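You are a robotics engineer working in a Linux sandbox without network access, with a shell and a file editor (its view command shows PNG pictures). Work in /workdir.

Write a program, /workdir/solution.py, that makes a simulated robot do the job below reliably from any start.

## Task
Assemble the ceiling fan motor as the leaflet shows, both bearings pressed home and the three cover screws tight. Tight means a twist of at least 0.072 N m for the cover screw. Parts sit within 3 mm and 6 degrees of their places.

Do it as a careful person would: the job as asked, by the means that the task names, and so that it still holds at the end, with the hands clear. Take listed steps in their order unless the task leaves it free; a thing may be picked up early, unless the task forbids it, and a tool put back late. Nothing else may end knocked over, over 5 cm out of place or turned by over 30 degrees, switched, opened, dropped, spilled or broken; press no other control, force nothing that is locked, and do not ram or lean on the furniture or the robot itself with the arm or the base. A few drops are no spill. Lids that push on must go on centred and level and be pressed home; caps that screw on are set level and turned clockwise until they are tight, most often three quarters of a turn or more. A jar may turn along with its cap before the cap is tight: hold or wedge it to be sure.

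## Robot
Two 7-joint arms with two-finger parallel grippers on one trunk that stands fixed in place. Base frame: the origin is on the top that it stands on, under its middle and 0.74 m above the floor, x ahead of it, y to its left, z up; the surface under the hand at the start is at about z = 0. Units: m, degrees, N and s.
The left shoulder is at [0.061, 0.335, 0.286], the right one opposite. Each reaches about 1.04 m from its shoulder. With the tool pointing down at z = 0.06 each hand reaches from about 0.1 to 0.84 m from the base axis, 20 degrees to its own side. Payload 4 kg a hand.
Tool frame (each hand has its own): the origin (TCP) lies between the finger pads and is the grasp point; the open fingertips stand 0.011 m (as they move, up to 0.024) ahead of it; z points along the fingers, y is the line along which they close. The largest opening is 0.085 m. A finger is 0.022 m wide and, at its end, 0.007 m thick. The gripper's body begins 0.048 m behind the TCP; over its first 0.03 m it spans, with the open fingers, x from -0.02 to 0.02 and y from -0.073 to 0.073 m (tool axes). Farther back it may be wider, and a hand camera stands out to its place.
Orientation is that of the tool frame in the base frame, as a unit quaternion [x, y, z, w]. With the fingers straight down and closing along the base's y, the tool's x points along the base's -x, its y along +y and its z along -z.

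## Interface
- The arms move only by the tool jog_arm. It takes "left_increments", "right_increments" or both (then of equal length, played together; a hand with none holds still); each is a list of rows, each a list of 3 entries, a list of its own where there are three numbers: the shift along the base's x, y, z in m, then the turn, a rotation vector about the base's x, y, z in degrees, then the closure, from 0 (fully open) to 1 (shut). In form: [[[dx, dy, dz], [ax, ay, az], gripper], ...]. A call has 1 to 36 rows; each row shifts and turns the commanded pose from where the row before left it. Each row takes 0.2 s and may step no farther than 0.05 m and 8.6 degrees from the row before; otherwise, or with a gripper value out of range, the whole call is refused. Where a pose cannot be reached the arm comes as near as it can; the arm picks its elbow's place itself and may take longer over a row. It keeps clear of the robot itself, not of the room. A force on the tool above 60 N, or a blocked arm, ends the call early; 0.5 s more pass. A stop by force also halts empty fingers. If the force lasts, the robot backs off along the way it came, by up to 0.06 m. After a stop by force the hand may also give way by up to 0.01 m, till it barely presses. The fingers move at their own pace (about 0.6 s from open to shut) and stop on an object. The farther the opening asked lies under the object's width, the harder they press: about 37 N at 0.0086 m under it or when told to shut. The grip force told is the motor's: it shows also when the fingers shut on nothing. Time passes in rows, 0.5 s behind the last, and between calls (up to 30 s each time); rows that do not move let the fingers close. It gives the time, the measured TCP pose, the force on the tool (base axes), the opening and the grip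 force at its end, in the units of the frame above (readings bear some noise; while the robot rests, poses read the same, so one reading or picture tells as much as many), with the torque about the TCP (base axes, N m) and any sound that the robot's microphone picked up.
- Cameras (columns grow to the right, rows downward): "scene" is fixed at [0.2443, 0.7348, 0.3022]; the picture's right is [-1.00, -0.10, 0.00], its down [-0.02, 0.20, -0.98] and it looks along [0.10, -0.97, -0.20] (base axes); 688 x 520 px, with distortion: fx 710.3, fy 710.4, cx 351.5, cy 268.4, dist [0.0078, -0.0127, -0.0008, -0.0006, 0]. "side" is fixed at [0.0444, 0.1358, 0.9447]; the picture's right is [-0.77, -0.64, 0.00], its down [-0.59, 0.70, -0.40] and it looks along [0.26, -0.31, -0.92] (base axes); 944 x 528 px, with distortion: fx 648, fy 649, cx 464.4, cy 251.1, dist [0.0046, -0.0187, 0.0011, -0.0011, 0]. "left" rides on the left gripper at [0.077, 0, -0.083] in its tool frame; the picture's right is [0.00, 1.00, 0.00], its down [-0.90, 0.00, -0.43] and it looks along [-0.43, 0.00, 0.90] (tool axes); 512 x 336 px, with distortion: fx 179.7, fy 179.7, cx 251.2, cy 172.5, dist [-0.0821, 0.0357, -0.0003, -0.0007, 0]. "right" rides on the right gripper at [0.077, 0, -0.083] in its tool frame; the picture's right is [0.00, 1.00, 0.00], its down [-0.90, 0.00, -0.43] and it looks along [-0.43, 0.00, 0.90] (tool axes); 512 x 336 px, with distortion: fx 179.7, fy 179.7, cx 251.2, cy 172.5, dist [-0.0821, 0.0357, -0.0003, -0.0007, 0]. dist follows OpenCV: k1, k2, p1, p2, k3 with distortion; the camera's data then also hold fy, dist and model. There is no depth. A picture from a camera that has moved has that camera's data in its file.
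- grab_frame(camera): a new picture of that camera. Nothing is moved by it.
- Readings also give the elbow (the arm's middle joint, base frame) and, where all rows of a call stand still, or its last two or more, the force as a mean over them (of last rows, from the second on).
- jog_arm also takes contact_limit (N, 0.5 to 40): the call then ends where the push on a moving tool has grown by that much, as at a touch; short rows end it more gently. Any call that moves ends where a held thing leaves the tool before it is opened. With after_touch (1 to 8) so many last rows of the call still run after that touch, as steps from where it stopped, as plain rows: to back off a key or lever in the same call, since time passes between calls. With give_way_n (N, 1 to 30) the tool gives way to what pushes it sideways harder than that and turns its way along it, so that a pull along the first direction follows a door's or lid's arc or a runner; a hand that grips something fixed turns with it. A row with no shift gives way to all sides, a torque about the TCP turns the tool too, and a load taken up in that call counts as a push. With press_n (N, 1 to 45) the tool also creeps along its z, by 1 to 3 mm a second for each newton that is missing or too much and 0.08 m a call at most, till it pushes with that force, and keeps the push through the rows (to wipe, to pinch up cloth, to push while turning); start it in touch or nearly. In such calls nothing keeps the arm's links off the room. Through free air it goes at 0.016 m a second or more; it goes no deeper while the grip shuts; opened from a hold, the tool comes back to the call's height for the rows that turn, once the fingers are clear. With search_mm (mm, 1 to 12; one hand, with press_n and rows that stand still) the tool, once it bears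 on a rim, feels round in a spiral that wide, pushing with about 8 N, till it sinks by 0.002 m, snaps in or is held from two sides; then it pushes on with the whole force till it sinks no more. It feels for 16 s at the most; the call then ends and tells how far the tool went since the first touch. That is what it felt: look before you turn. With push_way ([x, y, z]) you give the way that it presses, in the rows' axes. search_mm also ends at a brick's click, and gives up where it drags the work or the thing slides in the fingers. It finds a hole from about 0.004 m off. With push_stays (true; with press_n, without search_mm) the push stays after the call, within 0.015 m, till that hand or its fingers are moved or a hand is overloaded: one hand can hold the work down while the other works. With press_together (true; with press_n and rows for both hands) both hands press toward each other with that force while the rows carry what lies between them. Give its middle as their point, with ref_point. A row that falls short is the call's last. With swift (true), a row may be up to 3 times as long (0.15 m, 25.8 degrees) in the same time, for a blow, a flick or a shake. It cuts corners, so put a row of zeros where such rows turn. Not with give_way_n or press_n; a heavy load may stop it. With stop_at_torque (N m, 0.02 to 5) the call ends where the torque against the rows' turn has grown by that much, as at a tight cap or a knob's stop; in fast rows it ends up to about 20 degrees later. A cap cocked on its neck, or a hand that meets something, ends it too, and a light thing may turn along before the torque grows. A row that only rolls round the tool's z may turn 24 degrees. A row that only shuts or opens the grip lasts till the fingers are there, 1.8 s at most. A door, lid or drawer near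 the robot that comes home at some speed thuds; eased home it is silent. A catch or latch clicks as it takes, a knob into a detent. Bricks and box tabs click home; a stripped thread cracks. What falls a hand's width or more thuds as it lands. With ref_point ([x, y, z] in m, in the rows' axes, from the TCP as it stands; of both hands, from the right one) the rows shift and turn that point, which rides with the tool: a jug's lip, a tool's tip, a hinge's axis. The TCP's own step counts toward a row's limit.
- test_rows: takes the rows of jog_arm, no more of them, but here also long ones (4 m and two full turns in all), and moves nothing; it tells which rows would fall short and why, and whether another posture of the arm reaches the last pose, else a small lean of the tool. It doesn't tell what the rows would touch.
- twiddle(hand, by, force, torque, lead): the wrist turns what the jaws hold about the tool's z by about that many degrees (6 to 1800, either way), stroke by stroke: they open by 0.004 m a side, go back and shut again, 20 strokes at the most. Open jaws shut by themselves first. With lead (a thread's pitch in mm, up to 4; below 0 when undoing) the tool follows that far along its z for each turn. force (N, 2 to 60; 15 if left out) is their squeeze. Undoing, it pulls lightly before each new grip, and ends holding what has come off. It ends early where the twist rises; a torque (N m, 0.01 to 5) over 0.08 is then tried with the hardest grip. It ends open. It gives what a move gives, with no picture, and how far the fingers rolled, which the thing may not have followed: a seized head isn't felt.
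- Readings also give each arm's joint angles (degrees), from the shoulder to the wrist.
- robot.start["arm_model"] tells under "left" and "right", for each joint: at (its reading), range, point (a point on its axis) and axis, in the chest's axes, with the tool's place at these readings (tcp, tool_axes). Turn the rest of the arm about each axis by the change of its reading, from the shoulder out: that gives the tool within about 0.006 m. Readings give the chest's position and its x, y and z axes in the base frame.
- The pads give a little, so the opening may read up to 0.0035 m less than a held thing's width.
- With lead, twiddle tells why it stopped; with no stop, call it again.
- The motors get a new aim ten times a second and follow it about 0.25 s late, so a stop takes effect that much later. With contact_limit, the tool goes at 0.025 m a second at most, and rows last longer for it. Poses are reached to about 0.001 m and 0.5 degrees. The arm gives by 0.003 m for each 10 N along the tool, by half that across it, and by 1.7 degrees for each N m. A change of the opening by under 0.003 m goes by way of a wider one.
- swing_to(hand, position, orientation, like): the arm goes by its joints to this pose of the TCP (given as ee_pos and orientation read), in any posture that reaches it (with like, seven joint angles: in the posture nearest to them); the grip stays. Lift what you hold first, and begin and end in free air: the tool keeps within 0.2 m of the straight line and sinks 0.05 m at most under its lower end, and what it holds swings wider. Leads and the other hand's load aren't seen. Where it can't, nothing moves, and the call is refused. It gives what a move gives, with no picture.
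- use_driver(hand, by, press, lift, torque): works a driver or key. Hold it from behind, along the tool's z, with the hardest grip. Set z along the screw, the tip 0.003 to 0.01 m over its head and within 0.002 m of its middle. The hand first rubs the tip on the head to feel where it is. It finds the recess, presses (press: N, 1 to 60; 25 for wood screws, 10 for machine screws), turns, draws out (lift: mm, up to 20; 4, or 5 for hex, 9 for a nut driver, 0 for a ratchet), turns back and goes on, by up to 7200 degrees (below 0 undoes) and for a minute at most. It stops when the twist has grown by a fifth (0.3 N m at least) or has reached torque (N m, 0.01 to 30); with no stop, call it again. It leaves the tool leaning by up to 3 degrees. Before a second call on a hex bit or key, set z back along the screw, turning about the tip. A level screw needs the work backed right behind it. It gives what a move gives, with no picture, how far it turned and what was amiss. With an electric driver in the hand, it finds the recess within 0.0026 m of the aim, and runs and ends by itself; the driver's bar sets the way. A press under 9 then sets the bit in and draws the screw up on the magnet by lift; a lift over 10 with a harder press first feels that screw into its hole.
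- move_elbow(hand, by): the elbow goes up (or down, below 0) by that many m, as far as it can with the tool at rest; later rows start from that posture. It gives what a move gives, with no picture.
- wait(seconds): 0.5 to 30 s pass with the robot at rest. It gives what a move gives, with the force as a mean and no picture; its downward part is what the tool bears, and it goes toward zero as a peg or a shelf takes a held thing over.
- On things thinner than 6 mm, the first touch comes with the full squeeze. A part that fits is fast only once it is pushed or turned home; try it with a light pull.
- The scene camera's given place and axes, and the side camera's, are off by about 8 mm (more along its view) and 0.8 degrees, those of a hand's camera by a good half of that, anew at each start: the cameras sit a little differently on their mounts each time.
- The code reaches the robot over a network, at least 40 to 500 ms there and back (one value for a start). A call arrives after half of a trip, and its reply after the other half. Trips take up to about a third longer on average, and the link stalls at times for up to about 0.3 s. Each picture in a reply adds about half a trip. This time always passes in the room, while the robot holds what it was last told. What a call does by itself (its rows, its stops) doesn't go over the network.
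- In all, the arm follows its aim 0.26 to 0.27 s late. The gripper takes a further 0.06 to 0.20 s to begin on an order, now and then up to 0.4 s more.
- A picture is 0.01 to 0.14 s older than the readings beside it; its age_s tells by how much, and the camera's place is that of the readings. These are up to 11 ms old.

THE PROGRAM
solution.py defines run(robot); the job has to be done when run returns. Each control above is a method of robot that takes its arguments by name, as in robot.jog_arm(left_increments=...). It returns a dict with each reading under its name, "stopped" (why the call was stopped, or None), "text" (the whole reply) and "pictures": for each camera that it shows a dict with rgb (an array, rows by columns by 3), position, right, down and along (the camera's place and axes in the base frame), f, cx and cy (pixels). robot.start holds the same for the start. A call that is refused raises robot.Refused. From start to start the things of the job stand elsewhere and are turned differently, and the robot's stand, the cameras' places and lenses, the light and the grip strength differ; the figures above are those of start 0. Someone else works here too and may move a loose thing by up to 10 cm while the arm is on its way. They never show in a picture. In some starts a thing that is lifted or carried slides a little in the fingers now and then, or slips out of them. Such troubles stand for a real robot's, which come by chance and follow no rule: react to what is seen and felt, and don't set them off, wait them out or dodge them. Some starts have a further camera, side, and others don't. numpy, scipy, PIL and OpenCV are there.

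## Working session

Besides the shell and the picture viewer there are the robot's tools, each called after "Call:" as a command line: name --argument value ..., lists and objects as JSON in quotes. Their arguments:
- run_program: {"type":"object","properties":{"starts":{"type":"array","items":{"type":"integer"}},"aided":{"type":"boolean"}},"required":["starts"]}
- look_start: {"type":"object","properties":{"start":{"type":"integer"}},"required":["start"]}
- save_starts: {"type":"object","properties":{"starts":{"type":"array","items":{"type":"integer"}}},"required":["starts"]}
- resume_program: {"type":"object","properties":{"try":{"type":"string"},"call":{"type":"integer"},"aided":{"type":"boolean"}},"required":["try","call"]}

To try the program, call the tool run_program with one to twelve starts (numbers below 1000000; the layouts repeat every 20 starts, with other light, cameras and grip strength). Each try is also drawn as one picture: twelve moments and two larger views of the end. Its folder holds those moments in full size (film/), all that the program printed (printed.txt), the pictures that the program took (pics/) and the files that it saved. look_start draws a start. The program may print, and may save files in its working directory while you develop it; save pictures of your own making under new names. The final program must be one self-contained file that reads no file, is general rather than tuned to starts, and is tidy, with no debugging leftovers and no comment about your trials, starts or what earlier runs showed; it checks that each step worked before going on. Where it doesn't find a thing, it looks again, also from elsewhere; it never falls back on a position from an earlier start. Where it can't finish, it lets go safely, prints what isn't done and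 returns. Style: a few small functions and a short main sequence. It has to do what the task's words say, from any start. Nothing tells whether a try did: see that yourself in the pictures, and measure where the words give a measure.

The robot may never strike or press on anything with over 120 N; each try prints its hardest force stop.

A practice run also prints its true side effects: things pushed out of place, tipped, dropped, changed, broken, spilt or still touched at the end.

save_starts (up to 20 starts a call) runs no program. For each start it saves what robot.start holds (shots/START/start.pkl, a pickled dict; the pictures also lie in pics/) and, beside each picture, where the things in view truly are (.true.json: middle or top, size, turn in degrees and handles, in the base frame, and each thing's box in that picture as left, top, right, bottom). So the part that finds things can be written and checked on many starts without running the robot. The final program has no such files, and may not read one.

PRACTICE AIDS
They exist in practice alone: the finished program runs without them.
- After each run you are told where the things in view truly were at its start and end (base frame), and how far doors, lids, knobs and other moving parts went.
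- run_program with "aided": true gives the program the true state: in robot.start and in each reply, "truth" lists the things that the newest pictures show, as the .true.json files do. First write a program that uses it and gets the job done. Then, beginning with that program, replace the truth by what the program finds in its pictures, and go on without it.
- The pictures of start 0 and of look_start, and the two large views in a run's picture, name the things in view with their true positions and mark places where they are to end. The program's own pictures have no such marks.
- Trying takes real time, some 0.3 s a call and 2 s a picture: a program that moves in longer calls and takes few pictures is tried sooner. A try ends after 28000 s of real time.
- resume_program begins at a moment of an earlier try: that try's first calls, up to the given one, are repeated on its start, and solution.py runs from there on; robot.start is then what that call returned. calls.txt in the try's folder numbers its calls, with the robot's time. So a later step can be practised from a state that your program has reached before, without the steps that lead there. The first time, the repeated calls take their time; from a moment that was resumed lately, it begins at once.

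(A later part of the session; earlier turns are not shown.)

View /workdir/v/a.png

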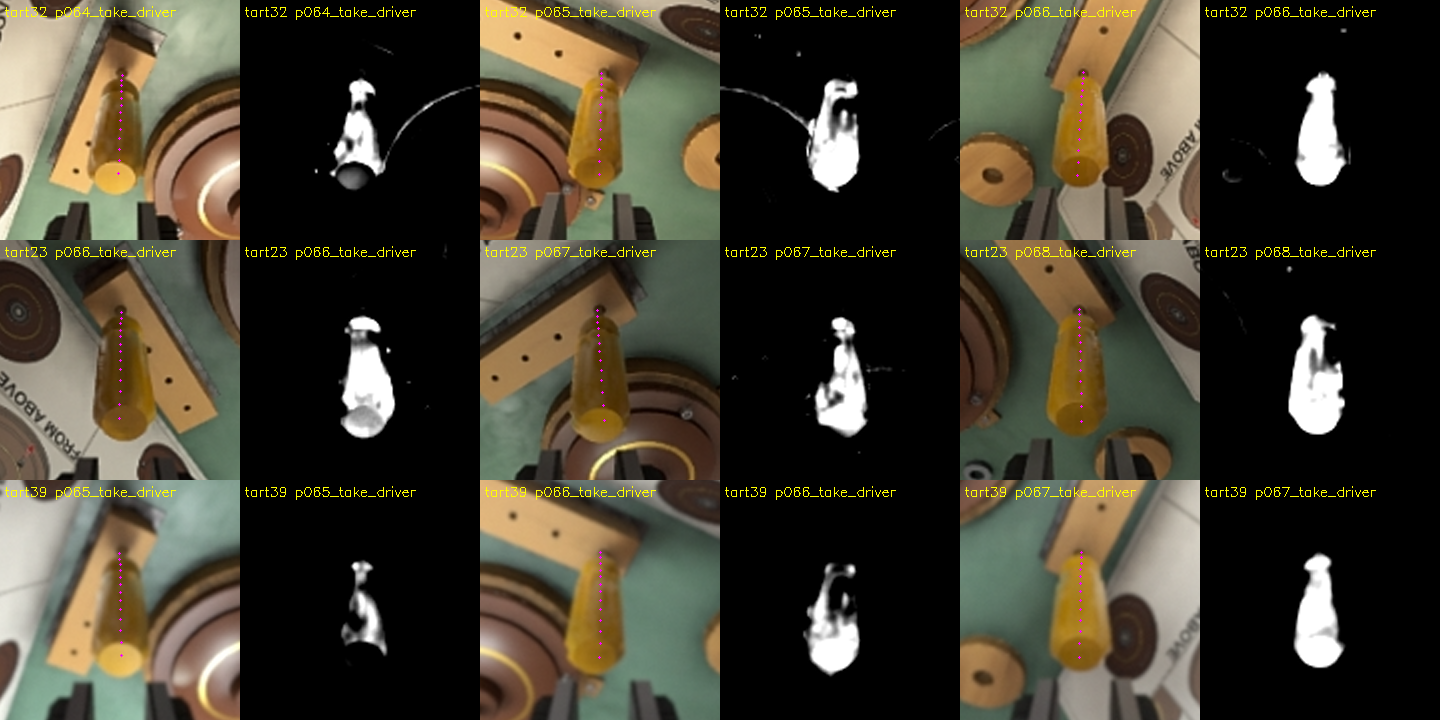

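```bash
cd /workdir; ls; wc -l src/*.py; cat mk.sh; cat src/motion.py
```

```text
M.pkl
a1.py
a2.py
a3.py
a4.py
ba0.py
c1.py
d1.py
dj.py
dv.py
h1.py
h2.py
lib0.py
m0.pkl
mk.sh
pics
runs
s1.py
s2.py
s3.py
s4.py
sh.py
shots
solution.py
src
start0
t1.py
t10.py
t11.py
t12.py
t13.py
t14.py
t2.py
t3.py
t4.py
t5.py
t6.py
t7.py
t8.py
t9.py
tab.py
v
vw.py
zm.py
  182 src/cell.py
   74 src/collect.py
   83 src/dev.py
  200 src/job.py
   31 src/main_dev.py
  227 src/motion.py
  134 src/parts.py
   95 src/screws.py
  176 src/vision.py
   52 src/vision0.py
 1254 total
#!/bin/sh
cd /workdir; cat src/motion.py src/vision.py src/parts.py src/cell.py src/job.py $(ls src/screws.py 2>/dev/null) src/dev.py src/${1:-main_dev}.py > solution.py; cd /tmp && python -c "import sys; sys.path.insert(0,'/workdir'); import solution" && python -m pyflakes /workdir/solution.py 2>/dev/null; wc -l /workdir/solution.py
from dataclasses import dataclass

import cv2
import numpy as np
from scipy.ndimage import gaussian_filter1d
from scipy.optimize import least_squares
from scipy.spatial.transform import Rotation as Rot

UP = np.array([0.0, 0.0, 1.0])
FLIP = Rot.from_euler('x', 180, degrees=True)
FULL_OPENING = 0.085
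UPPER_ARM, FOREARM, WRIST_BEHIND_TCP = 0.415, 0.314, 0.31
WRIST_REACH = (0.252, 0.715)


class Trouble(Exception):
    """A step did not work."""


def turn(axis, degrees):
    return Rot.from_euler(axis, degrees, degrees=True)


def wrap(angle, period=360):
    return (angle + period / 2) % period - period / 2


def bearing_of(vector):
    return np.degrees(np.arctan2(vector[1], vector[0]))


def toward(degrees):
    return np.array([np.cos(np.radians(degrees)), np.sin(np.radians(degrees)), 0.0])


def at_height(point, z):
    return np.array([point[0], point[1], z])


def facing(heading, lean=0.0):
    """Fingers down, the camera on the side of heading, the fingertips leaning to that side."""
    return turn('z', heading) * turn('y', -lean) * FLIP


def tipped_to(axis):
    """The shortest turn that takes the vertical to axis."""
    axis = axis / np.linalg.norm(axis)
    return Rot.from_quat([*np.cross(UP, axis), 1 + axis[2]])


def tilt_of(rot):
    return np.degrees(np.arccos(min(1, abs(rot.apply(UP)[2]))))


def distance(a, b):
    return np.hypot(a[0] - b[0], a[1] - b[1])


def heading_of(rot):
    quat = (rot * FLIP).as_quat()
    return wrap(2 * np.degrees(np.arctan2(quat[2], quat[3])))


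def fingertip(opening):
    """How far the fingertips stand ahead of the TCP."""
    return np.interp(opening, [0, 0.013, 0.032, 0.043, 0.06, 0.085], [0.0239, 0.0243, 0.0237, 0.0223, 0.0189, 0.011])


def hand_balls(opening):
    """The hand as balls (x, y, z, radius) in the tool frame."""
    balls = [(0, 0, -0.068, 0.021), (0, 0, -0.11, 0.04), (0.08, 0, -0.09, 0.022), (-0.045, 0, -0.115, 0.028)]
    balls += [(0, 0, z, 0.047) for z in (-0.16, -0.22, -0.29)]
    for side in (-1, 1):
        finger = side * (opening / 2 + 0.004)
        balls += [(x, finger, fingertip(opening) - 0.006, 0.006) for x in (-0.005, 0.005)]
        balls += [(0, finger + side * 0.004, -0.005, 0.012), (0, side * (0.03 + opening / 4), -0.035, 0.017),
                  (0, side * 0.03, -0.068, 0.021), (0, side * 0.052, -0.065, 0.021), (0.06, side * 0.025, -0.16, 0.03)]
    return np.array(balls)


def clearance(pos, rot, balls, posts):
    """The least gap between balls that ride on the tool and upright posts (x, y, radius, top)."""
    middles = pos + rot.apply(balls[:, :3])
    beside = np.linalg.norm(middles[:, None, :2] - posts[:, :2], axis=2) - posts[:, 2]
    above = middles[:, None, 2] - posts[:, 3]
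    return (np.hypot(np.maximum(beside, 0), np.maximum(above, 0)) - balls[:, 3:]).min()


class Arm:
    def __init__(self, robot, side):
        self.robot, self.side, self.reading = robot, side, robot.start
        model = robot.start['arm_model'][side]
        self.shoulder = np.add(model['point'][1], robot.start['chest position'])
        self.roll_sign = -np.sign(np.dot(model['axis'][6], model['tool_axes'][2]))
        self.opening = FULL_OPENING
        self.obstacles = {'trunk': [[0, 0, 0.075, 0.12], [0, 0.02, 0.04, 0.5]]}
        self.load = np.zeros((0, 4))
        self.sounds = []

    @property
    def pos(self):
        return np.array(self.reading[self.side + '_ee_pos'])

    @property
    def rot(self):
        return Rot.from_quat(self.reading[self.side + '_orientation'])

    @property
    def width(self):
        return self.reading[self.side + '_grip_width']

    def posts(self, without=None):
        return np.vstack([posts for thing, posts in self.obstacles.items() if thing != without])

    def azimuth(self, point):
        return bearing_of(np.subtract(point[:2], self.shoulder[:2]))

    def balls(self, opening=None):
        return np.vstack([hand_balls(self.width if opening is None else opening), self.load])

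    def rows(self, poses, step=0.045, swivel=8.0):
        rows, pos, rot = [], self.pos, self.rot
        for next_pos, next_rot in poses:
            shift, spin = next_pos - pos, (next_rot * rot.inv()).as_rotvec(degrees=True)
            count = int(np.ceil(max(np.linalg.norm(shift) / step, np.linalg.norm(spin) / swivel, 1e-9)))
            rows += [[(shift / count).tolist(), (spin / count).tolist(), 1 - self.opening / FULL_OPENING]] * count
            pos, rot = next_pos, next_rot
        return rows

    def play(self, rows, **options):
        """Runs rows; gives the reason for an early stop, if any."""
        for first in range(0, len(rows), 36):
            self.reading = self.robot.jog_arm(**{self.side + '_increments': rows[first:first + 36]}, **options)
            self.sounds.append(self.reading.get('heard'))
            if self.reading['stopped']:
                break
        return self.reading['stopped']

    def move(self, pos, rot=None, step=0.045, **options):
        return self.play(self.rows([(pos, self.rot if rot is None else rot)], step), **options)

    def rest(self, count=2, **options):
        return self.play(self.rows([(self.pos, self.rot)]) * count, **options)

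    def fingers(self, opening):
        self.opening = opening
        self.rest(3)

    def settle(self, pos, rot, tolerance=0.0004):
        self.move(pos, rot, 0.02)
        for _ in range(4):
            if np.linalg.norm((pos - self.pos) * [1, 1, 0.5]) > tolerance:
                self.move(self.pos + 0.8 * (pos - self.pos))

    def within_reach(self, pos, rot):
        """The nearest place at this height where the wrist is neither too near its shoulder nor too far."""
        wrist = pos - WRIST_BEHIND_TCP * rot.apply(UP) - self.shoulder
        out = np.hypot(*wrist[:2])
        near, far = np.sqrt(np.maximum(np.square(WRIST_REACH) - wrist[2] ** 2, 0))
        upright_arm = 0.07 + np.sqrt(max(FOREARM ** 2 - (wrist[2] - UPPER_ARM) ** 2, 0))
        return pos + (np.clip(out, max(near, upright_arm), far) / out - 1) * at_height(wrist, 0)

    def arc(self, pos, rot, height):
        """Poses that lead up to height, round the shoulder, and down to the goal, the wrist roll within its range."""
        def polar(p, r, roll):
            heading, azimuth = heading_of(r), self.azimuth(p)
            tilt = (turn('z', -heading) * r * FLIP).as_rotvec(degrees=True)
            return np.r_[np.hypot(*(p - self.shoulder)[:2]), azimuth, p[2], roll + wrap(heading - azimuth - roll), tilt]

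        start = polar(self.pos, self.rot, self.roll_sign * self.reading[self.side + '_joint angles'][6])
        goal = polar(pos, rot, 0)
        keys = [start, start.copy(), goal.copy(), goal]
        keys[1][2], keys[2][2] = max(height, start[2]), max(height, goal[2])
        poses = []
        for a, b in zip(keys, keys[1:]):
            d = b - a
            length = np.linalg.norm([d[0], np.radians(d[1]) * max(a[0], b[0]), d[2]])
            count = int(np.ceil(max(length / 0.04, np.linalg.norm([d[1] + d[3], *d[4:]]) / 7.5)))
            for q in np.linspace(a, b, count + 1)[1:]:
                r = turn('z', q[1] + q[3]) * Rot.from_rotvec(q[4:], degrees=True) * FLIP
                poses.append((self.within_reach(at_height(self.shoulder, q[2]) + q[0] * toward(q[1]), r), r))
        return poses or [(pos, rot)]

    def route(self, pos, rot):
        """The lowest arc that passes over what stands on the table."""
        balls, posts = self.balls(), self.posts()
        wanted = min(0.025, clearance(self.pos, self.rot, balls, posts), clearance(pos, rot, balls, posts))
        for height in np.arange(0.09, 0.36, 0.03):
            poses = self.arc(pos, rot, height)
            if min(clearance(p, r, balls, posts) for p, r in poses) >= wanted - 0.002:
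                break
        return poses

    def can_follow(self, poses):
        rows = self.rows(poses[::-1][::len(poses) // 30 + 1][::-1], step=1, swivel=90)
        return 'every row is in reach' in self.robot.test_rows(**{self.side + '_increments': rows})['text']

    def travel(self, pos, rot):
        pos = self.within_reach(pos, rot)
        for _ in range(2):
            stopped = self.play(self.rows(self.route(pos, rot)))
            if stopped:
                raise Trouble(stopped)
            if np.linalg.norm(self.pos - pos) < 0.012 and (self.rot * rot.inv()).magnitude() < 0.05:
                return
            self.raise_elbow()
        raise Trouble('the arm falls short')

    def raise_elbow(self):
        try:
            self.reading = self.robot.move_elbow(hand=self.side, by=0.2)
        except self.robot.Refused:
            pass

    def choose(self, options, opening=None, rise=0.0, without=None):
        """The best of the options (cost, pos, rot) that can be reached from rise above, with room for the hand."""
        balls, posts, ranked = self.balls(opening), self.posts(without), []
        for cost, pos, rot in options:
            if np.linalg.norm(self.within_reach(pos, rot) - pos) < 1e-4:
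                gap = min(clearance(pos + UP * z, rot, balls, posts) for z in {0, rise / 2, rise})
                roll = abs(wrap(heading_of(rot) - self.azimuth(pos)))
                ranked.append((cost + roll / 30 + max(0, roll - 120) / 2 + 1500 * max(0, 0.012 - gap)
                               + 100 * max(0, 0.04 - gap), pos, rot))
        for _, pos, rot in sorted(ranked, key=lambda option: option[0])[:40]:
            if self.can_follow(self.route(self.within_reach(pos + UP * rise, rot), rot) + [(pos, rot)]):
                return pos, rot
        raise Trouble('no pose of the hand reaches it')
```

```bash
cd /workdir; cat src/vision.py src/parts.py
```

```text
CAMERA_IN_TOOL = np.array([0.077, 0.0, -0.083])
CAMERA_AXES = turn('y', -25.5) * turn('z', 90)
LEVEL = Rot.identity()
LIGHTER, REDDER = np.array([1.0, 0, 0]), np.array([0, 1.0, -0.4])


def ramp(value, low, high):
    return np.clip((value - low) / (high - low), 0, 1)


def colour_classes(image):
    """For each kind of surface, how much each pixel looks like it."""
    red, green, blue = np.moveaxis(cv2.GaussianBlur(image, (0, 0), 0.6), -1, 0)
    greenness = (green - np.maximum(red, blue)) / (green + 10)
    warmth, hue = (red - blue) / (red + 10), (green - blue) / np.maximum(red - blue, 1)
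    table = ramp(greenness, 0.015, 0.07)
    ruddy = ramp(-greenness, 0.12, 0.28) * ramp(-hue, -0.5, -0.42)
    grey = (1 - table) * ramp(greenness, -0.26, -0.16)
    warm = ramp(warmth, 0.28, 0.44)
    return dict(table=table, thing=1 - table, grey=grey, coloured=1 - grey, ruddy=ruddy, other=1 - ruddy,
                warm=warm, steel=(1 - warm) * (1 - table), wood=ramp(warmth, 0.25, 0.4) * ramp(hue, 0.42, 0.5),
                yellow=ramp(warmth, 0.62, 0.74) * ramp(hue, 0.48, 0.56))


class View:
    """A picture of the hand camera. mount is the camera's true place and turn relative to its given ones."""

    def __init__(self, picture, opening, mount):
        self.image = picture['rgb'].astype(np.float32)
        self.classes = colour_classes(self.image)
        self.tones = self.image @ np.float32([[0.33, 1.2, 0], [0.34, -1.2, 0.8], [0.33, 0, -0.8]])
        self.given_pos = np.array(picture['position'])
        self.given_rot = Rot.from_matrix(np.array([picture['right'], picture['down'], picture['along']]).T)
        self.tool_rot = self.given_rot * CAMERA_AXES.inv()
        self.tool_pos = self.given_pos - self.tool_rot.apply(CAMERA_IN_TOOL)
        self.focal = np.array([picture['f'], picture.get('fy', picture['f'])])
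        self.middle = np.array([picture['cx'], picture['cy']])
        self.lens = picture.get('dist', np.zeros(5))
        self.opening, self.mount = opening, mount

    @property
    def eye(self):
        return self.given_pos + self.given_rot.apply(self.mount[:3])

    def project(self, points):
        local = (points - self.eye) @ (self.given_rot * Rot.from_rotvec(self.mount[3:])).as_matrix()
        depth = np.maximum(local[..., 2], 1e-3)
        x, y = local[..., 0] / depth, local[..., 1] / depth
        k1, k2, p1, p2 = self.lens[:4]
        r2 = x * x + y * y
        gain = 1 + r2 * (k1 + k2 * r2)
        return self.middle + self.focal * np.stack([x * gain + 2 * p1 * x * y + p2 * (r2 + 2 * x * x),
                                                    y * gain + 2 * p2 * x * y + p1 * (r2 + 2 * y * y)], -1)

    def shows(self, points, margin=0.002):
        """Which points lie in the picture and not behind the fingers."""
        pixels = self.project(points)
        seen = np.all((pixels > 3) & (pixels < np.array(self.image.shape[1::-1]) - 4), -1)
        eye, local = ((p - self.tool_pos) @ self.tool_rot.as_matrix() for p in (self.eye, points))
        for face in (0.011, 0.0, -0.011):
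            share = (eye[0] - face) / np.maximum(eye[0] - local[..., 0], 1e-6)
            side = abs(eye[1] + share * (local[..., 1] - eye[1])) - self.opening / 2
            back = fingertip(self.opening) + margin - eye[2] - share * (local[..., 2] - eye[2])
            finger = (back > 0) & (side > -margin) & (side < 0.009 + margin + 0.6 * back)
            seen &= ~((share < 1) & (finger | (back > 0.058)))
        return seen

    def sample(self, image, pixels):
        pixels = np.clip(pixels, -1e3, 1e4).astype(np.float32)
        return cv2.remap(image, pixels[..., 0], pixels[..., 1], cv2.INTER_CUBIC, borderMode=cv2.BORDER_REPLICATE)


def grid(middle, half, step):
    """Level points round middle, rows along x and columns along y."""
    offsets = np.arange(-round(half / step), round(half / step) + 1) * step
    return middle + np.stack(np.meshgrid(offsets, offsets, [0.0], indexing='ij'), -1)[:, :, 0]


def band_scores(views, bands, points):
    """At each grid point, how well the rings (inner, outer, height, kind of surface) round it match the pictures."""
    step = points[1, 0, 0] - points[0, 0, 0]
    product = 1.0
    for inner, outer, height, kind in bands:
        radius = np.linalg.norm(grid(np.zeros(3), outer + step, step), axis=-1)
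        kernel = np.float32(ramp(radius, inner - step / 2, inner + step / 2) * ramp(-radius, -outer - step / 2, -outer + step / 2))
        match = weight = 0.0
        for view in views:
            raised = points + UP * height
            seen = view.shows(raised, 0.004) * ramp((view.eye[2] - raised[..., 2]) / np.linalg.norm(raised - view.eye, axis=-1), 0.4, 0.8) ** 2
            match, weight = match + seen * view.sample(view.classes[kind], view.project(raised)), weight + seen
        match, weight = (cv2.filter2D(np.float32(m), -1, kernel / kernel.sum(), borderType=cv2.BORDER_CONSTANT) for m in (match, weight))
        share = np.clip(match, 0, None) / np.maximum(weight, 0.25)
        product = product * (0.25 + 0.75 * share if kind == 'table' else share)
    return product


def peaks(scores, points, apart, count):
    """The best places as (score, point), none within apart of a better one."""
    scores, found = scores.copy(), []
    for _ in range(count):
        best = np.unravel_index(scores.argmax(), scores.shape)
        found.append((scores[best], points[best]))
        scores[np.linalg.norm(points - points[best], axis=-1) < apart] = -np.inf
    return found


def circle_points(radius, height, count):
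    angles = np.linspace(0, 2 * np.pi, count, endpoint=False)
    return np.stack([radius * np.cos(angles), radius * np.sin(angles), np.full(count, height)], -1)


def find_edges(view, pos, rot, circle, reach):
    """Follows a circle of a part; gives its points, the edges found near them, their normals and strengths.

    A circle is (radius, height, change), change being how the colour goes on crossing it outward, or None for any way.
    """
    radius, height, change = circle
    local = circle_points(radius, height, int(np.clip(radius * 2400, 32, 120)))
    world = pos + rot.apply(local)
    pixels = view.project(world)
    along = np.roll(pixels, -1, 0) - np.roll(pixels, 1, 0)
    along /= np.linalg.norm(along, axis=1, keepdims=True) + 1e-9
    across = along[:, ::-1] * [-1, 1]
    offsets = np.arange(-reach - 0.5, reach + 0.51, 0.25)
    lines = pixels[:, None] + across[:, None] * offsets[:, None]
    profile = sum(view.sample(view.tones, lines + along[:, None] * shift) for shift in (-0.7, 0, 0.7)) / 3
    slope = profile[:, 4:] - profile[:, :-4]
    slope = np.linalg.norm(slope, axis=-1) if change is None else slope @ change
    best, each = slope.argmax(1), np.arange(len(slope))
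    keep = (best > 0) & (best < slope.shape[1] - 1) & view.shows(world)
    best = np.clip(best, 1, slope.shape[1] - 2)
    before, peak, after = (slope[each, best + i] for i in (-1, 0, 1))
    where = offsets[best + 2] + 0.125 * (before - after) / np.minimum(before - 2 * peak + after, -1e-6)
    keep &= peak > 3
    return local[keep], (pixels + across * where[:, None])[keep], across[keep], ramp(peak[keep], 0, 16)


def fit_circles(views, circles, pos, rot, play, reaches=(3, 2, 1.5), mount_play=0.0):
    """Moves a part till its circles lie on edges in the views; gives its place, its turn and the share of points that fit.

    play holds the expected error of the first guess along each free way, as rows of shift and turn.
    With mount_play the camera's mount is fitted too.
    """
    play, mount = np.atleast_2d(play), views[0].mount
    first_mount, values = mount.copy(), np.zeros(len(play) + (6 if mount_play else 0))

    def place(values):
        if mount_play:
            mount[:] = first_mount + values[-6:] * mount_play * np.repeat([1, 2], 3)
        change = values[:len(play)] @ play
        return pos + change[:3], Rot.from_rotvec(change[3:]) * rot

    def misses(values):
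        p, r = place(values)
        return np.concatenate([np.sum((view.project(p + r.apply(local)) - edge) * normal, 1) for view, (local, edge, normal, _) in marks])

    for reach in reaches:
        marks = [(view, [np.concatenate(column) for column in zip(*(find_edges(view, *place(values), c, reach) for c in circles))])
                 for view in views]
        strength = np.concatenate([mark[3] for _, mark in marks])
        if len(strength) < 8:
            return pos, rot, 0.0
        scale = reach / 4
        values = least_squares(lambda v: np.r_[np.sqrt(strength) * np.arctan(misses(v) / scale) * scale / 0.5, v], values, max_nfev=12).x
    p, r = place(values)
    possible = sum(view.shows(p + r.apply(circle_points(c[0], c[1], int(np.clip(c[0] * 2400, 32, 120))))).sum()
                   for view in views for c in circles)
    return p, r, np.sum(strength * (abs(misses(values)) < 0.6)) / max(possible, 1)


def slack(shift, rise=0.0, tilt=0.0):
    """Play of a part that stands on something: sideways, up and down, and in its tilt."""
    rows = np.diag([shift, shift, rise, np.radians(tilt), np.radians(tilt), 0])
    return rows[rows.any(1)]


@dataclass(eq=False)
class Part:
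    """A round part: how it looks, how it is held and where it goes. Heights are counted from its foot."""
    name: str
    radius: float
    height: float
    bands: list
    circles: list
    width: float = 0.0
    opening: float = 0.0
    pinch: float = 0.0
    aside: float = 0.0
    entry: float = 0.0
    inside: float = 0.0
    seat: float = 0.0

    @property
    def small(self):
        return self.bands is SMALL_BANDS


SMALL_BANDS = [(0.008, 0.015, 0.009, 'thing'), (0.024, 0.036, 0.003, 'table'), (0.024, 0.03, 0.003, 'table')]
LOWER = Part('lower cover', 0.1, 0.036,
             [(0, 0.044, 0.005, 'grey'), (0.066, 0.081, 0.036, 'grey'), (0.085, 0.094, 0.022, 'wood'), (0.112, 0.13, 0, 'table')],
             [(0.0831, 0.0356, None), (0.0463, 0.005, None), (0.0657, 0.0342, None), (0.0569, 0.027, None)])
BLACK = Part('small black bearing', 0.016, 0.01, SMALL_BANDS,
             [(0.0135, 0.01, LIGHTER), (0.0085, 0.01, -LIGHTER), (0.0161, 0.0097, -2 * REDDER), (0.0059, 0.0097, 2 * REDDER)],
             width=0.032, opening=0.052, pinch=0.0045, entry=0.014, inside=0.012, seat=0.008)
RING = Part('rotor ring', 0.064, 0.018, [(0.053, 0.062, 0.017, 'grey'), (0, 0.038, 0, 'table'), (0.074, 0.09, 0, 'table')],
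            [(0.0639, 0.0168, -2 * REDDER - 0.3 * LIGHTER), (0.0513, 0.0166, 2 * REDDER + 0.3 * LIGHTER)],
            width=0.0137, opening=0.032, pinch=0.005, aside=0.0575, entry=0.036, inside=0.034, seat=0.027)
STATOR = Part('stator', 0.05, 0.115,
              [(0.024, 0.043, 0.04, 'ruddy'), (0, 0.016, 0.04, 'other'), (0.052, 0.064, 0.036, 'other'), (0.075, 0.09, 0, 'table')],
              [(0.046, 0.0385, -REDDER), (0.023, 0.0379, REDDER), (0.0501, 0.0337, None), (0.0073, 0.1146, None)],
              width=0.015, opening=0.045, pinch=0.08, entry=0.03, inside=0.013, seat=0.009)
RED = Part('large red bearing', 0.0175, 0.011, SMALL_BANDS, [(0.015, 0.011, -REDDER), (0.0099, 0.011, REDDER)],
           width=0.035, opening=0.055, pinch=0.002, entry=0.124, inside=0.06, seat=0.054)
UPPER = Part('upper cover', 0.084, 0.042, [(0.024, 0.064, 0.018, 'ruddy'), (0.066, 0.082, 0.005, 'thing'), (0.092, 0.108, 0, 'table')],
             [(0.0846, 0.0038, -REDDER), (0.0421, 0.0223, LIGHTER), (0.0466, 0.0215, -LIGHTER), (0.0083, 0.0416, LIGHTER)],
             width=0.043, opening=0.066, pinch=0.028, entry=0.096, inside=0.039, seat=0.036)
SEAL = Part('dust seal', 0.016, 0.01, SMALL_BANDS, [(0.0158, 0.0097, None), (0.008, 0.0097, LIGHTER + REDDER)],
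            width=0.032, opening=0.052, pinch=0.002, entry=0.124, inside=0.082, seat=0.078)
SCREW = Part('screw', 0.0045, 0.016, [(0, 0.0035, 0.014, 'steel'), (0.0062, 0.009, 0.011, 'warm')],
             [(0.0042, 0.014, np.array([0, 1.0, 1.0]))], width=0.009, opening=0.022, entry=0.0405, inside=0.0385, seat=0.035)
DRIVER = Part('screwdriver', 0.014, 0.157, [(0, 0.009, z, 'yellow') for z in (0.095, 0.125, 0.152)], [],
              width=0.026, opening=0.05, pinch=0.107, entry=0.041, inside=0.01, seat=0.004)
HOLE_CIRCLE, SHAFT_TOP, WORK_RADIUS = 0.0745, 0.124, 0.46


def sightings(views, part, middle, half, step, count=4):
    """The likeliest places of a part within half of middle, on the level of middle."""
    points = grid(middle, half + max(band[1] for band in part.bands), step)
    scores = band_scores(views, part.bands, points) * (np.linalg.norm(points - middle, axis=-1) < half)
    return [pos for score, pos in peaks(scores, points, 1.8 * part.radius, count) if score > (0.3 if part.radius < 0.02 and part is not DRIVER else 0.1)]


def small_kind(view, pos):
    """Tells the two bearings and the seal apart by their faces."""
    def mean(image, radius, height):
        return view.sample(image, view.project(pos + circle_points(radius, height, 40))[None]).mean()

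    if mean(view.classes['ruddy'], 0.0125, 0.011) > 0.35:
        return RED
    light = view.tones[..., 0].copy()
    round_it = mean(light, 0.026, 0) * mean(light, 0.0143, 0.01) * mean(light, 0.0068, 0.01)
    return BLACK if mean(light, 0.011, 0.01) ** 3 < 0.85 * round_it else SEAL


def fit_stator(views, pos):
    """The stator may lean on its stub: its coils give a first guess, the end of its shaft a better one."""
    height = 0.039
    circles = [(radius, z - height, change) for radius, z, change in STATOR.circles]
    coils, rot, _ = fit_circles(views, circles[:2], pos + UP * height, LEVEL, slack(0.004, 0.006, 12), (6, 5, 4))
    coils, rot, _ = fit_circles(views, circles[:3], coils, rot, slack(0.002, 0.002, 5), (3, 2, 2))
    length = STATOR.height - height
    ends = grid(coils + length * rot.apply(UP), 0.021, 0.001)
    ends[..., 2] = coils[2] + np.sqrt(np.maximum(length ** 2 - np.sum((ends - coils)[..., :2] ** 2, -1), 0))
    scores = band_scores(views, [(0, 0.006, 0, 'grey'), (0.009, 0.012, 0, 'coloured')], ends)[13:-13, 13:-13]
    score, end = peaks(scores, ends[13:-13, 13:-13], 0.006, 1)[0]
    coils, rot, quality = fit_circles(views, circles, coils, tipped_to(end - coils) if score > 0.3 else rot, slack(0.002, 0.002, 2))
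    return coils - height * rot.apply(UP), rot, quality


def measure(views, part, guess, half):
    """The place and turn of a part that lies on the table within half of guess, or None."""
    for pos in sightings(views, part, at_height(guess, 0), half, 0.001 if part.small else 0.002):
        if part is STATOR:
            pos, rot, quality = fit_stator(views, pos)
        elif part.small and small_kind(views[0], pos) is not part:
            continue
        else:
            pos, rot, quality = fit_circles(views, part.circles, pos, LEVEL, slack(0.003), (6, 4, 3, 2, 1.5)[part.small:])
        if quality > 0.28:
            return pos, rot


def hole_angle(views, pos, rot, height, tone):
    """The bearing of one of a cover's three screw holes, which show as dips of tone along their circle."""
    points = np.stack([pos + rot.apply(circle_points(HOLE_CIRCLE + d, height, 3600)) for d in (-0.001, 0, 0.001)])
    dips = counts = 0
    for view in views:
        level = np.log(np.maximum(view.sample(view.tones, view.project(points)) @ tone, 0).mean(0) + 10)
        seen = gaussian_filter1d(1.0 * view.shows(points[1]), 40, mode='wrap') > 0.98
        dips = dips + seen * (gaussian_filter1d(level, 40, mode='wrap') - gaussian_filter1d(level, 13, mode='wrap'))
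        counts = counts + seen
    dips = dips / np.maximum(counts, 1)
    best = np.sqrt(np.maximum(dips, 0)).reshape(3, -1).sum(0).argmax()
    near = (best + np.arange(-20, 21) + 1200 * np.arange(3)[:, None]) % 3600
    clear = (counts[near].min(1) > 0) & (dips[near].max(1) > 0.05)
    if not clear.any():
        raise Trouble('the screw holes do not show')
    return (best - 20 + dips[near].argmax(1)[clear].mean()) / 10


def fit_handle(views, foot):
    """The tip and the lean of the screwdriver, from the middle line of its handle in each view."""
    slope, offsets = UP.copy(), np.arange(-0.025, 0.0251, 0.0005)
    for _ in range(3):
        rows, misses = [], []
        for view in views:
            across = toward(bearing_of(foot - view.eye) + 90)
            for height in np.arange(0.085, 0.146, 0.01):
                line = foot + height * slope + offsets[:, None] * across
                yellow = ramp(view.sample(view.classes['yellow'], view.project(line)[None])[0], 0.2, 0.6)
                if yellow.sum() > 20:
                    rows.append([*across[:2], *across[:2] * height])
                    misses.append(yellow @ offsets / yellow.sum())
        if len(rows) < 5 * len(views):
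            raise Trouble('the screwdriver does not show clearly')
        change = np.linalg.lstsq(np.array(rows), np.array(misses), rcond=None)[0]
        foot, slope = foot + [*change[:2], 0], slope + [*change[2:], 0]
    return foot, tipped_to(slope)
```

```bash
cd /workdir; cat src/cell.py
```

```text
LEANS = (0, 8, -8, 15, -15, 22, -22, 30, -30, 38, -38)


class Cell(Arm):
    """The working arm with its camera, and what it knows of the table."""

    def __init__(self, robot):
        super().__init__(robot, 'right')
        self.mount, self.bias = np.zeros(6), np.zeros(3)
        self.guesses = {}
        self.centre = self.kit = self.holes = self.shaft = self.held = None

    @property
    def foot(self):
        """The foot of the part in the hand."""
        return self.pos + self.bias + self.rot.apply(self.held[0])

    def look(self):
        self.reading = self.robot.wait(seconds=0.5)
        view = View(self.robot.grab_frame(camera=self.side)['pictures'][self.side], self.width, self.mount)
        self.bias = view.tool_pos - self.pos
        return view

    def look_at(self, point, away, swivel=0, lean=0, aside=(0.012, 0)):
        """A view with point that far ahead of the TCP, from the clear pose nearest to the one asked for."""
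        options = []
        for more_swivel in (0, 20, -20, 45, -45, 90, -90):
            for more_lean in (0, 12, -12, 25, -25, 38, -38):
                rot = facing(self.azimuth(point) + swivel + more_swivel, np.clip(lean + more_lean, -38, 38))
                options += [(abs(more_swivel) / 10 + abs(more_lean) / 5 + 60 * farther, point - rot.apply([*aside, away + farther]), rot)
                            for farther in (0, 0.04, 0.08)]
        self.travel(*self.choose(options))
        return self.look()

    def overview(self, azimuth, reach, lean):
        self.travel(at_height(self.shoulder, 0.34) + reach * toward(azimuth), facing(azimuth, lean))
        return self.look()

    def remember(self, part, pos):
        self.guesses[part] = pos
        self.obstacles[part] = [[*pos[:2], part.radius, part.height]]

    def in_kit(self, along, across, z=0.0):
        """A point given from the motor's axis, along the way to the screw block and to the left of that."""
        return at_height(self.centre, z) + along * toward(self.kit) + across * toward(self.kit + 90)

    def sink(self, by, limit=4, step=0.0015):
        return self.move(self.pos - UP * by, step=step, contact_limit=limit)

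    def rise(self, by):
        return self.move(self.pos + UP * by, step=0.01)

    def aim(self, point):
        """Brings the foot of the held part to point."""
        for _ in range(5):
            miss = point - self.foot
            if np.linalg.norm(miss * [1, 1, 0.3]) < 0.0003 or self.move(self.pos + 0.85 * miss, step=0.004, contact_limit=5):
                break

    def hold(self, part, pos, rot):
        """Notes where a part is, in the tool frame."""
        self.held = self.rot.inv().apply(pos - self.pos - self.bias), self.rot.inv() * rot
        rim = self.held[0] + self.held[1].apply(circle_points(max(part.radius - 0.012, 0), 0.012, 12))
        self.load = np.c_[rim, np.full(len(rim), 0.013)]
        self.obstacles.pop(part, None)

    def release(self, opening):
        self.fingers(opening)
        self.held, self.load = None, np.zeros((0, 4))


def park(arm, azimuth):
    arm.play(arm.rows(arm.arc(at_height(arm.shoulder, 0.42) + 0.3 * toward(azimuth), facing(azimuth), 0.42)))


def unfold(cell):
    """Brings the working arm into a posture with its elbow up."""
    cell.move(at_height(cell.pos, 0.38))
    try:
        cell.reading = cell.robot.swing_to(hand=cell.side, position=(at_height(cell.shoulder, 0.36) + 0.4 * toward(0)).tolist(),
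                                           orientation=facing(0).as_quat().tolist(), like=[0, 10, 0, 90, 0, 80, 0])
    except cell.robot.Refused:
        cell.raise_elbow()


def map_table(cell, views):
    """Notes where the kit and the big parts stand, and keeps the hand off them and off the leaflet."""
    for part in (DRIVER, UPPER, RING, STATOR):
        for pos in sightings(views, part, cell.centre, 0.2 if part is DRIVER else WORK_RADIUS, 0.003, 1):
            cell.remember(part, pos)
    if DRIVER not in cell.guesses:
        raise Trouble('the screwdriver is not to be seen')
    cell.kit = bearing_of(cell.guesses[DRIVER] - cell.centre) + 18.3
    cell.obstacles['block'] = [[*cell.in_kit(0.145, across)[:2], 0.02, 0.049] for across in np.arange(-0.05, 0.07, 0.02)]
    cell.obstacles['leaflet'] = [[*cell.in_kit(along, across)[:2], 0.04, top] for across in np.arange(-0.18, 0.19, 0.06)
                                 for along, top in ((0.23, 0.07), (0.28, 0.15), (0.34, 0.27))]
    cell.obstacles['motor'] = [[*cell.centre[:2], LOWER.radius, LOWER.height]]


def calibrate(cell):
    """Finds how the camera really sits on the hand, from views of the lower cover."""
    views = [cell.look_at(cell.centre + UP * 0.02, *way) for way in (
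        (0.14, -120, 0, (0.012, 0.07)), (0.13, -65, 22, (0.012, -0.06)), (0.14, 0, -15, (0.05, 0)),
        (0.19, 0, 20, (-0.02, 0.07)), (0.12, 65, 20, (0.012, 0.06)), (0.13, 120, -10, (0.012, -0.07)))]
    tries = []
    for shift in np.vstack([np.zeros(3), 0.008 * np.eye(3), -0.008 * np.eye(3)]):
        cell.mount[:] = np.r_[shift, 0, 0, 0]
        pos = (sightings(views, LOWER, cell.centre, 0.05, 0.002, 1) or [cell.centre])[0]
        pos, _, _ = fit_circles(views, LOWER.circles[:2], pos, LEVEL, slack(0.01), (10, 7, 5), mount_play=0.005)
        pos, _, quality = fit_circles(views, LOWER.circles, pos, LEVEL, slack(0.01), (5, 4, 3, 2, 1.5), mount_play=0.005)
        tries.append((quality, pos, cell.mount.copy()))
        if quality > 0.75:
            break
    quality, cell.centre, cell.mount[:] = max(tries, key=lambda entry: entry[0])
    if quality < 0.5:
        raise Trouble('the lower cover does not show clearly')


def survey(cell, idle_arm):
    park(idle_arm, -20)
    unfold(cell)
    views = [cell.overview(*way) for way in ((5, 0.37, -3), (-35, 0.37, -5), (-10, 0.56, 12), (40, 0.37, -3))]
    found = sightings(views, LOWER, at_height(cell.shoulder, 0) + 0.35 * toward(15), 0.4, 0.003, 1)
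    if not found:
        raise Trouble('the lower cover is not to be seen')
    cell.centre = found[0]
    map_table(cell, views)
    if (at_height(idle_arm.shoulder, 0) + 0.3 * toward(70) - cell.centre) @ toward(cell.kit) < 0.1:
        park(idle_arm, 70)
    views.append(cell.overview(68, 0.46, 0))
    map_table(cell, views)
    calibrate(cell)
    map_table(cell, views)
    for guess in sightings(views, BLACK, cell.centre, WORK_RADIUS, 0.002, 5):
        if not {BLACK, RED, SEAL} <= set(cell.guesses):
            note_small_part(cell, guess)


def note_small_part(cell, guess):
    try:
        view = cell.look_at(at_height(guess, 0.01), 0.11)
    except Trouble:
        return
    for part in {BLACK, RED, SEAL} - set(cell.guesses):
        found = measure([view], part, guess, 0.02)
        if found:
            cell.remember(part, found[0])


def places_to_try(cell, part):
    """Where the part was last seen, then whatever looks like it in views from all round the motor."""
    if part in cell.guesses:
        yield cell.guesses[part]
    for radius, away in ((0.22, 0.25), (0.34, 0.18)):
        for angle in range(70, 291, 44):
            try:
                view = cell.look_at(cell.centre + radius * toward(cell.kit + angle), away)
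            except Trouble:
                continue
            yield from sightings([view], part, cell.centre, WORK_RADIUS, 0.002, 3)


def inspect(cell, part, guess):
    if part is STATOR:
        views = [cell.look_at(at_height(guess, 0.06), 0.125, swivel, lean, (0.02, 0)) for swivel, lean in ((-80, -5), (80, -5), (0, 15))]
    else:
        views = [cell.look_at(at_height(guess, 0.01), 0.11 if part.small else 0.15)]
    return measure(views, part, guess, 0.03) or measure(views, part, guess, 0.12)


def find(cell, part):
    for guess in places_to_try(cell, part):
        try:
            found = inspect(cell, part, guess)
        except Trouble:
            continue
        if found:
            cell.remember(part, found[0] + found[1].apply(UP) * part.height / 2)
            return found
    raise Trouble(f'the {part.name} is not to be seen')
```

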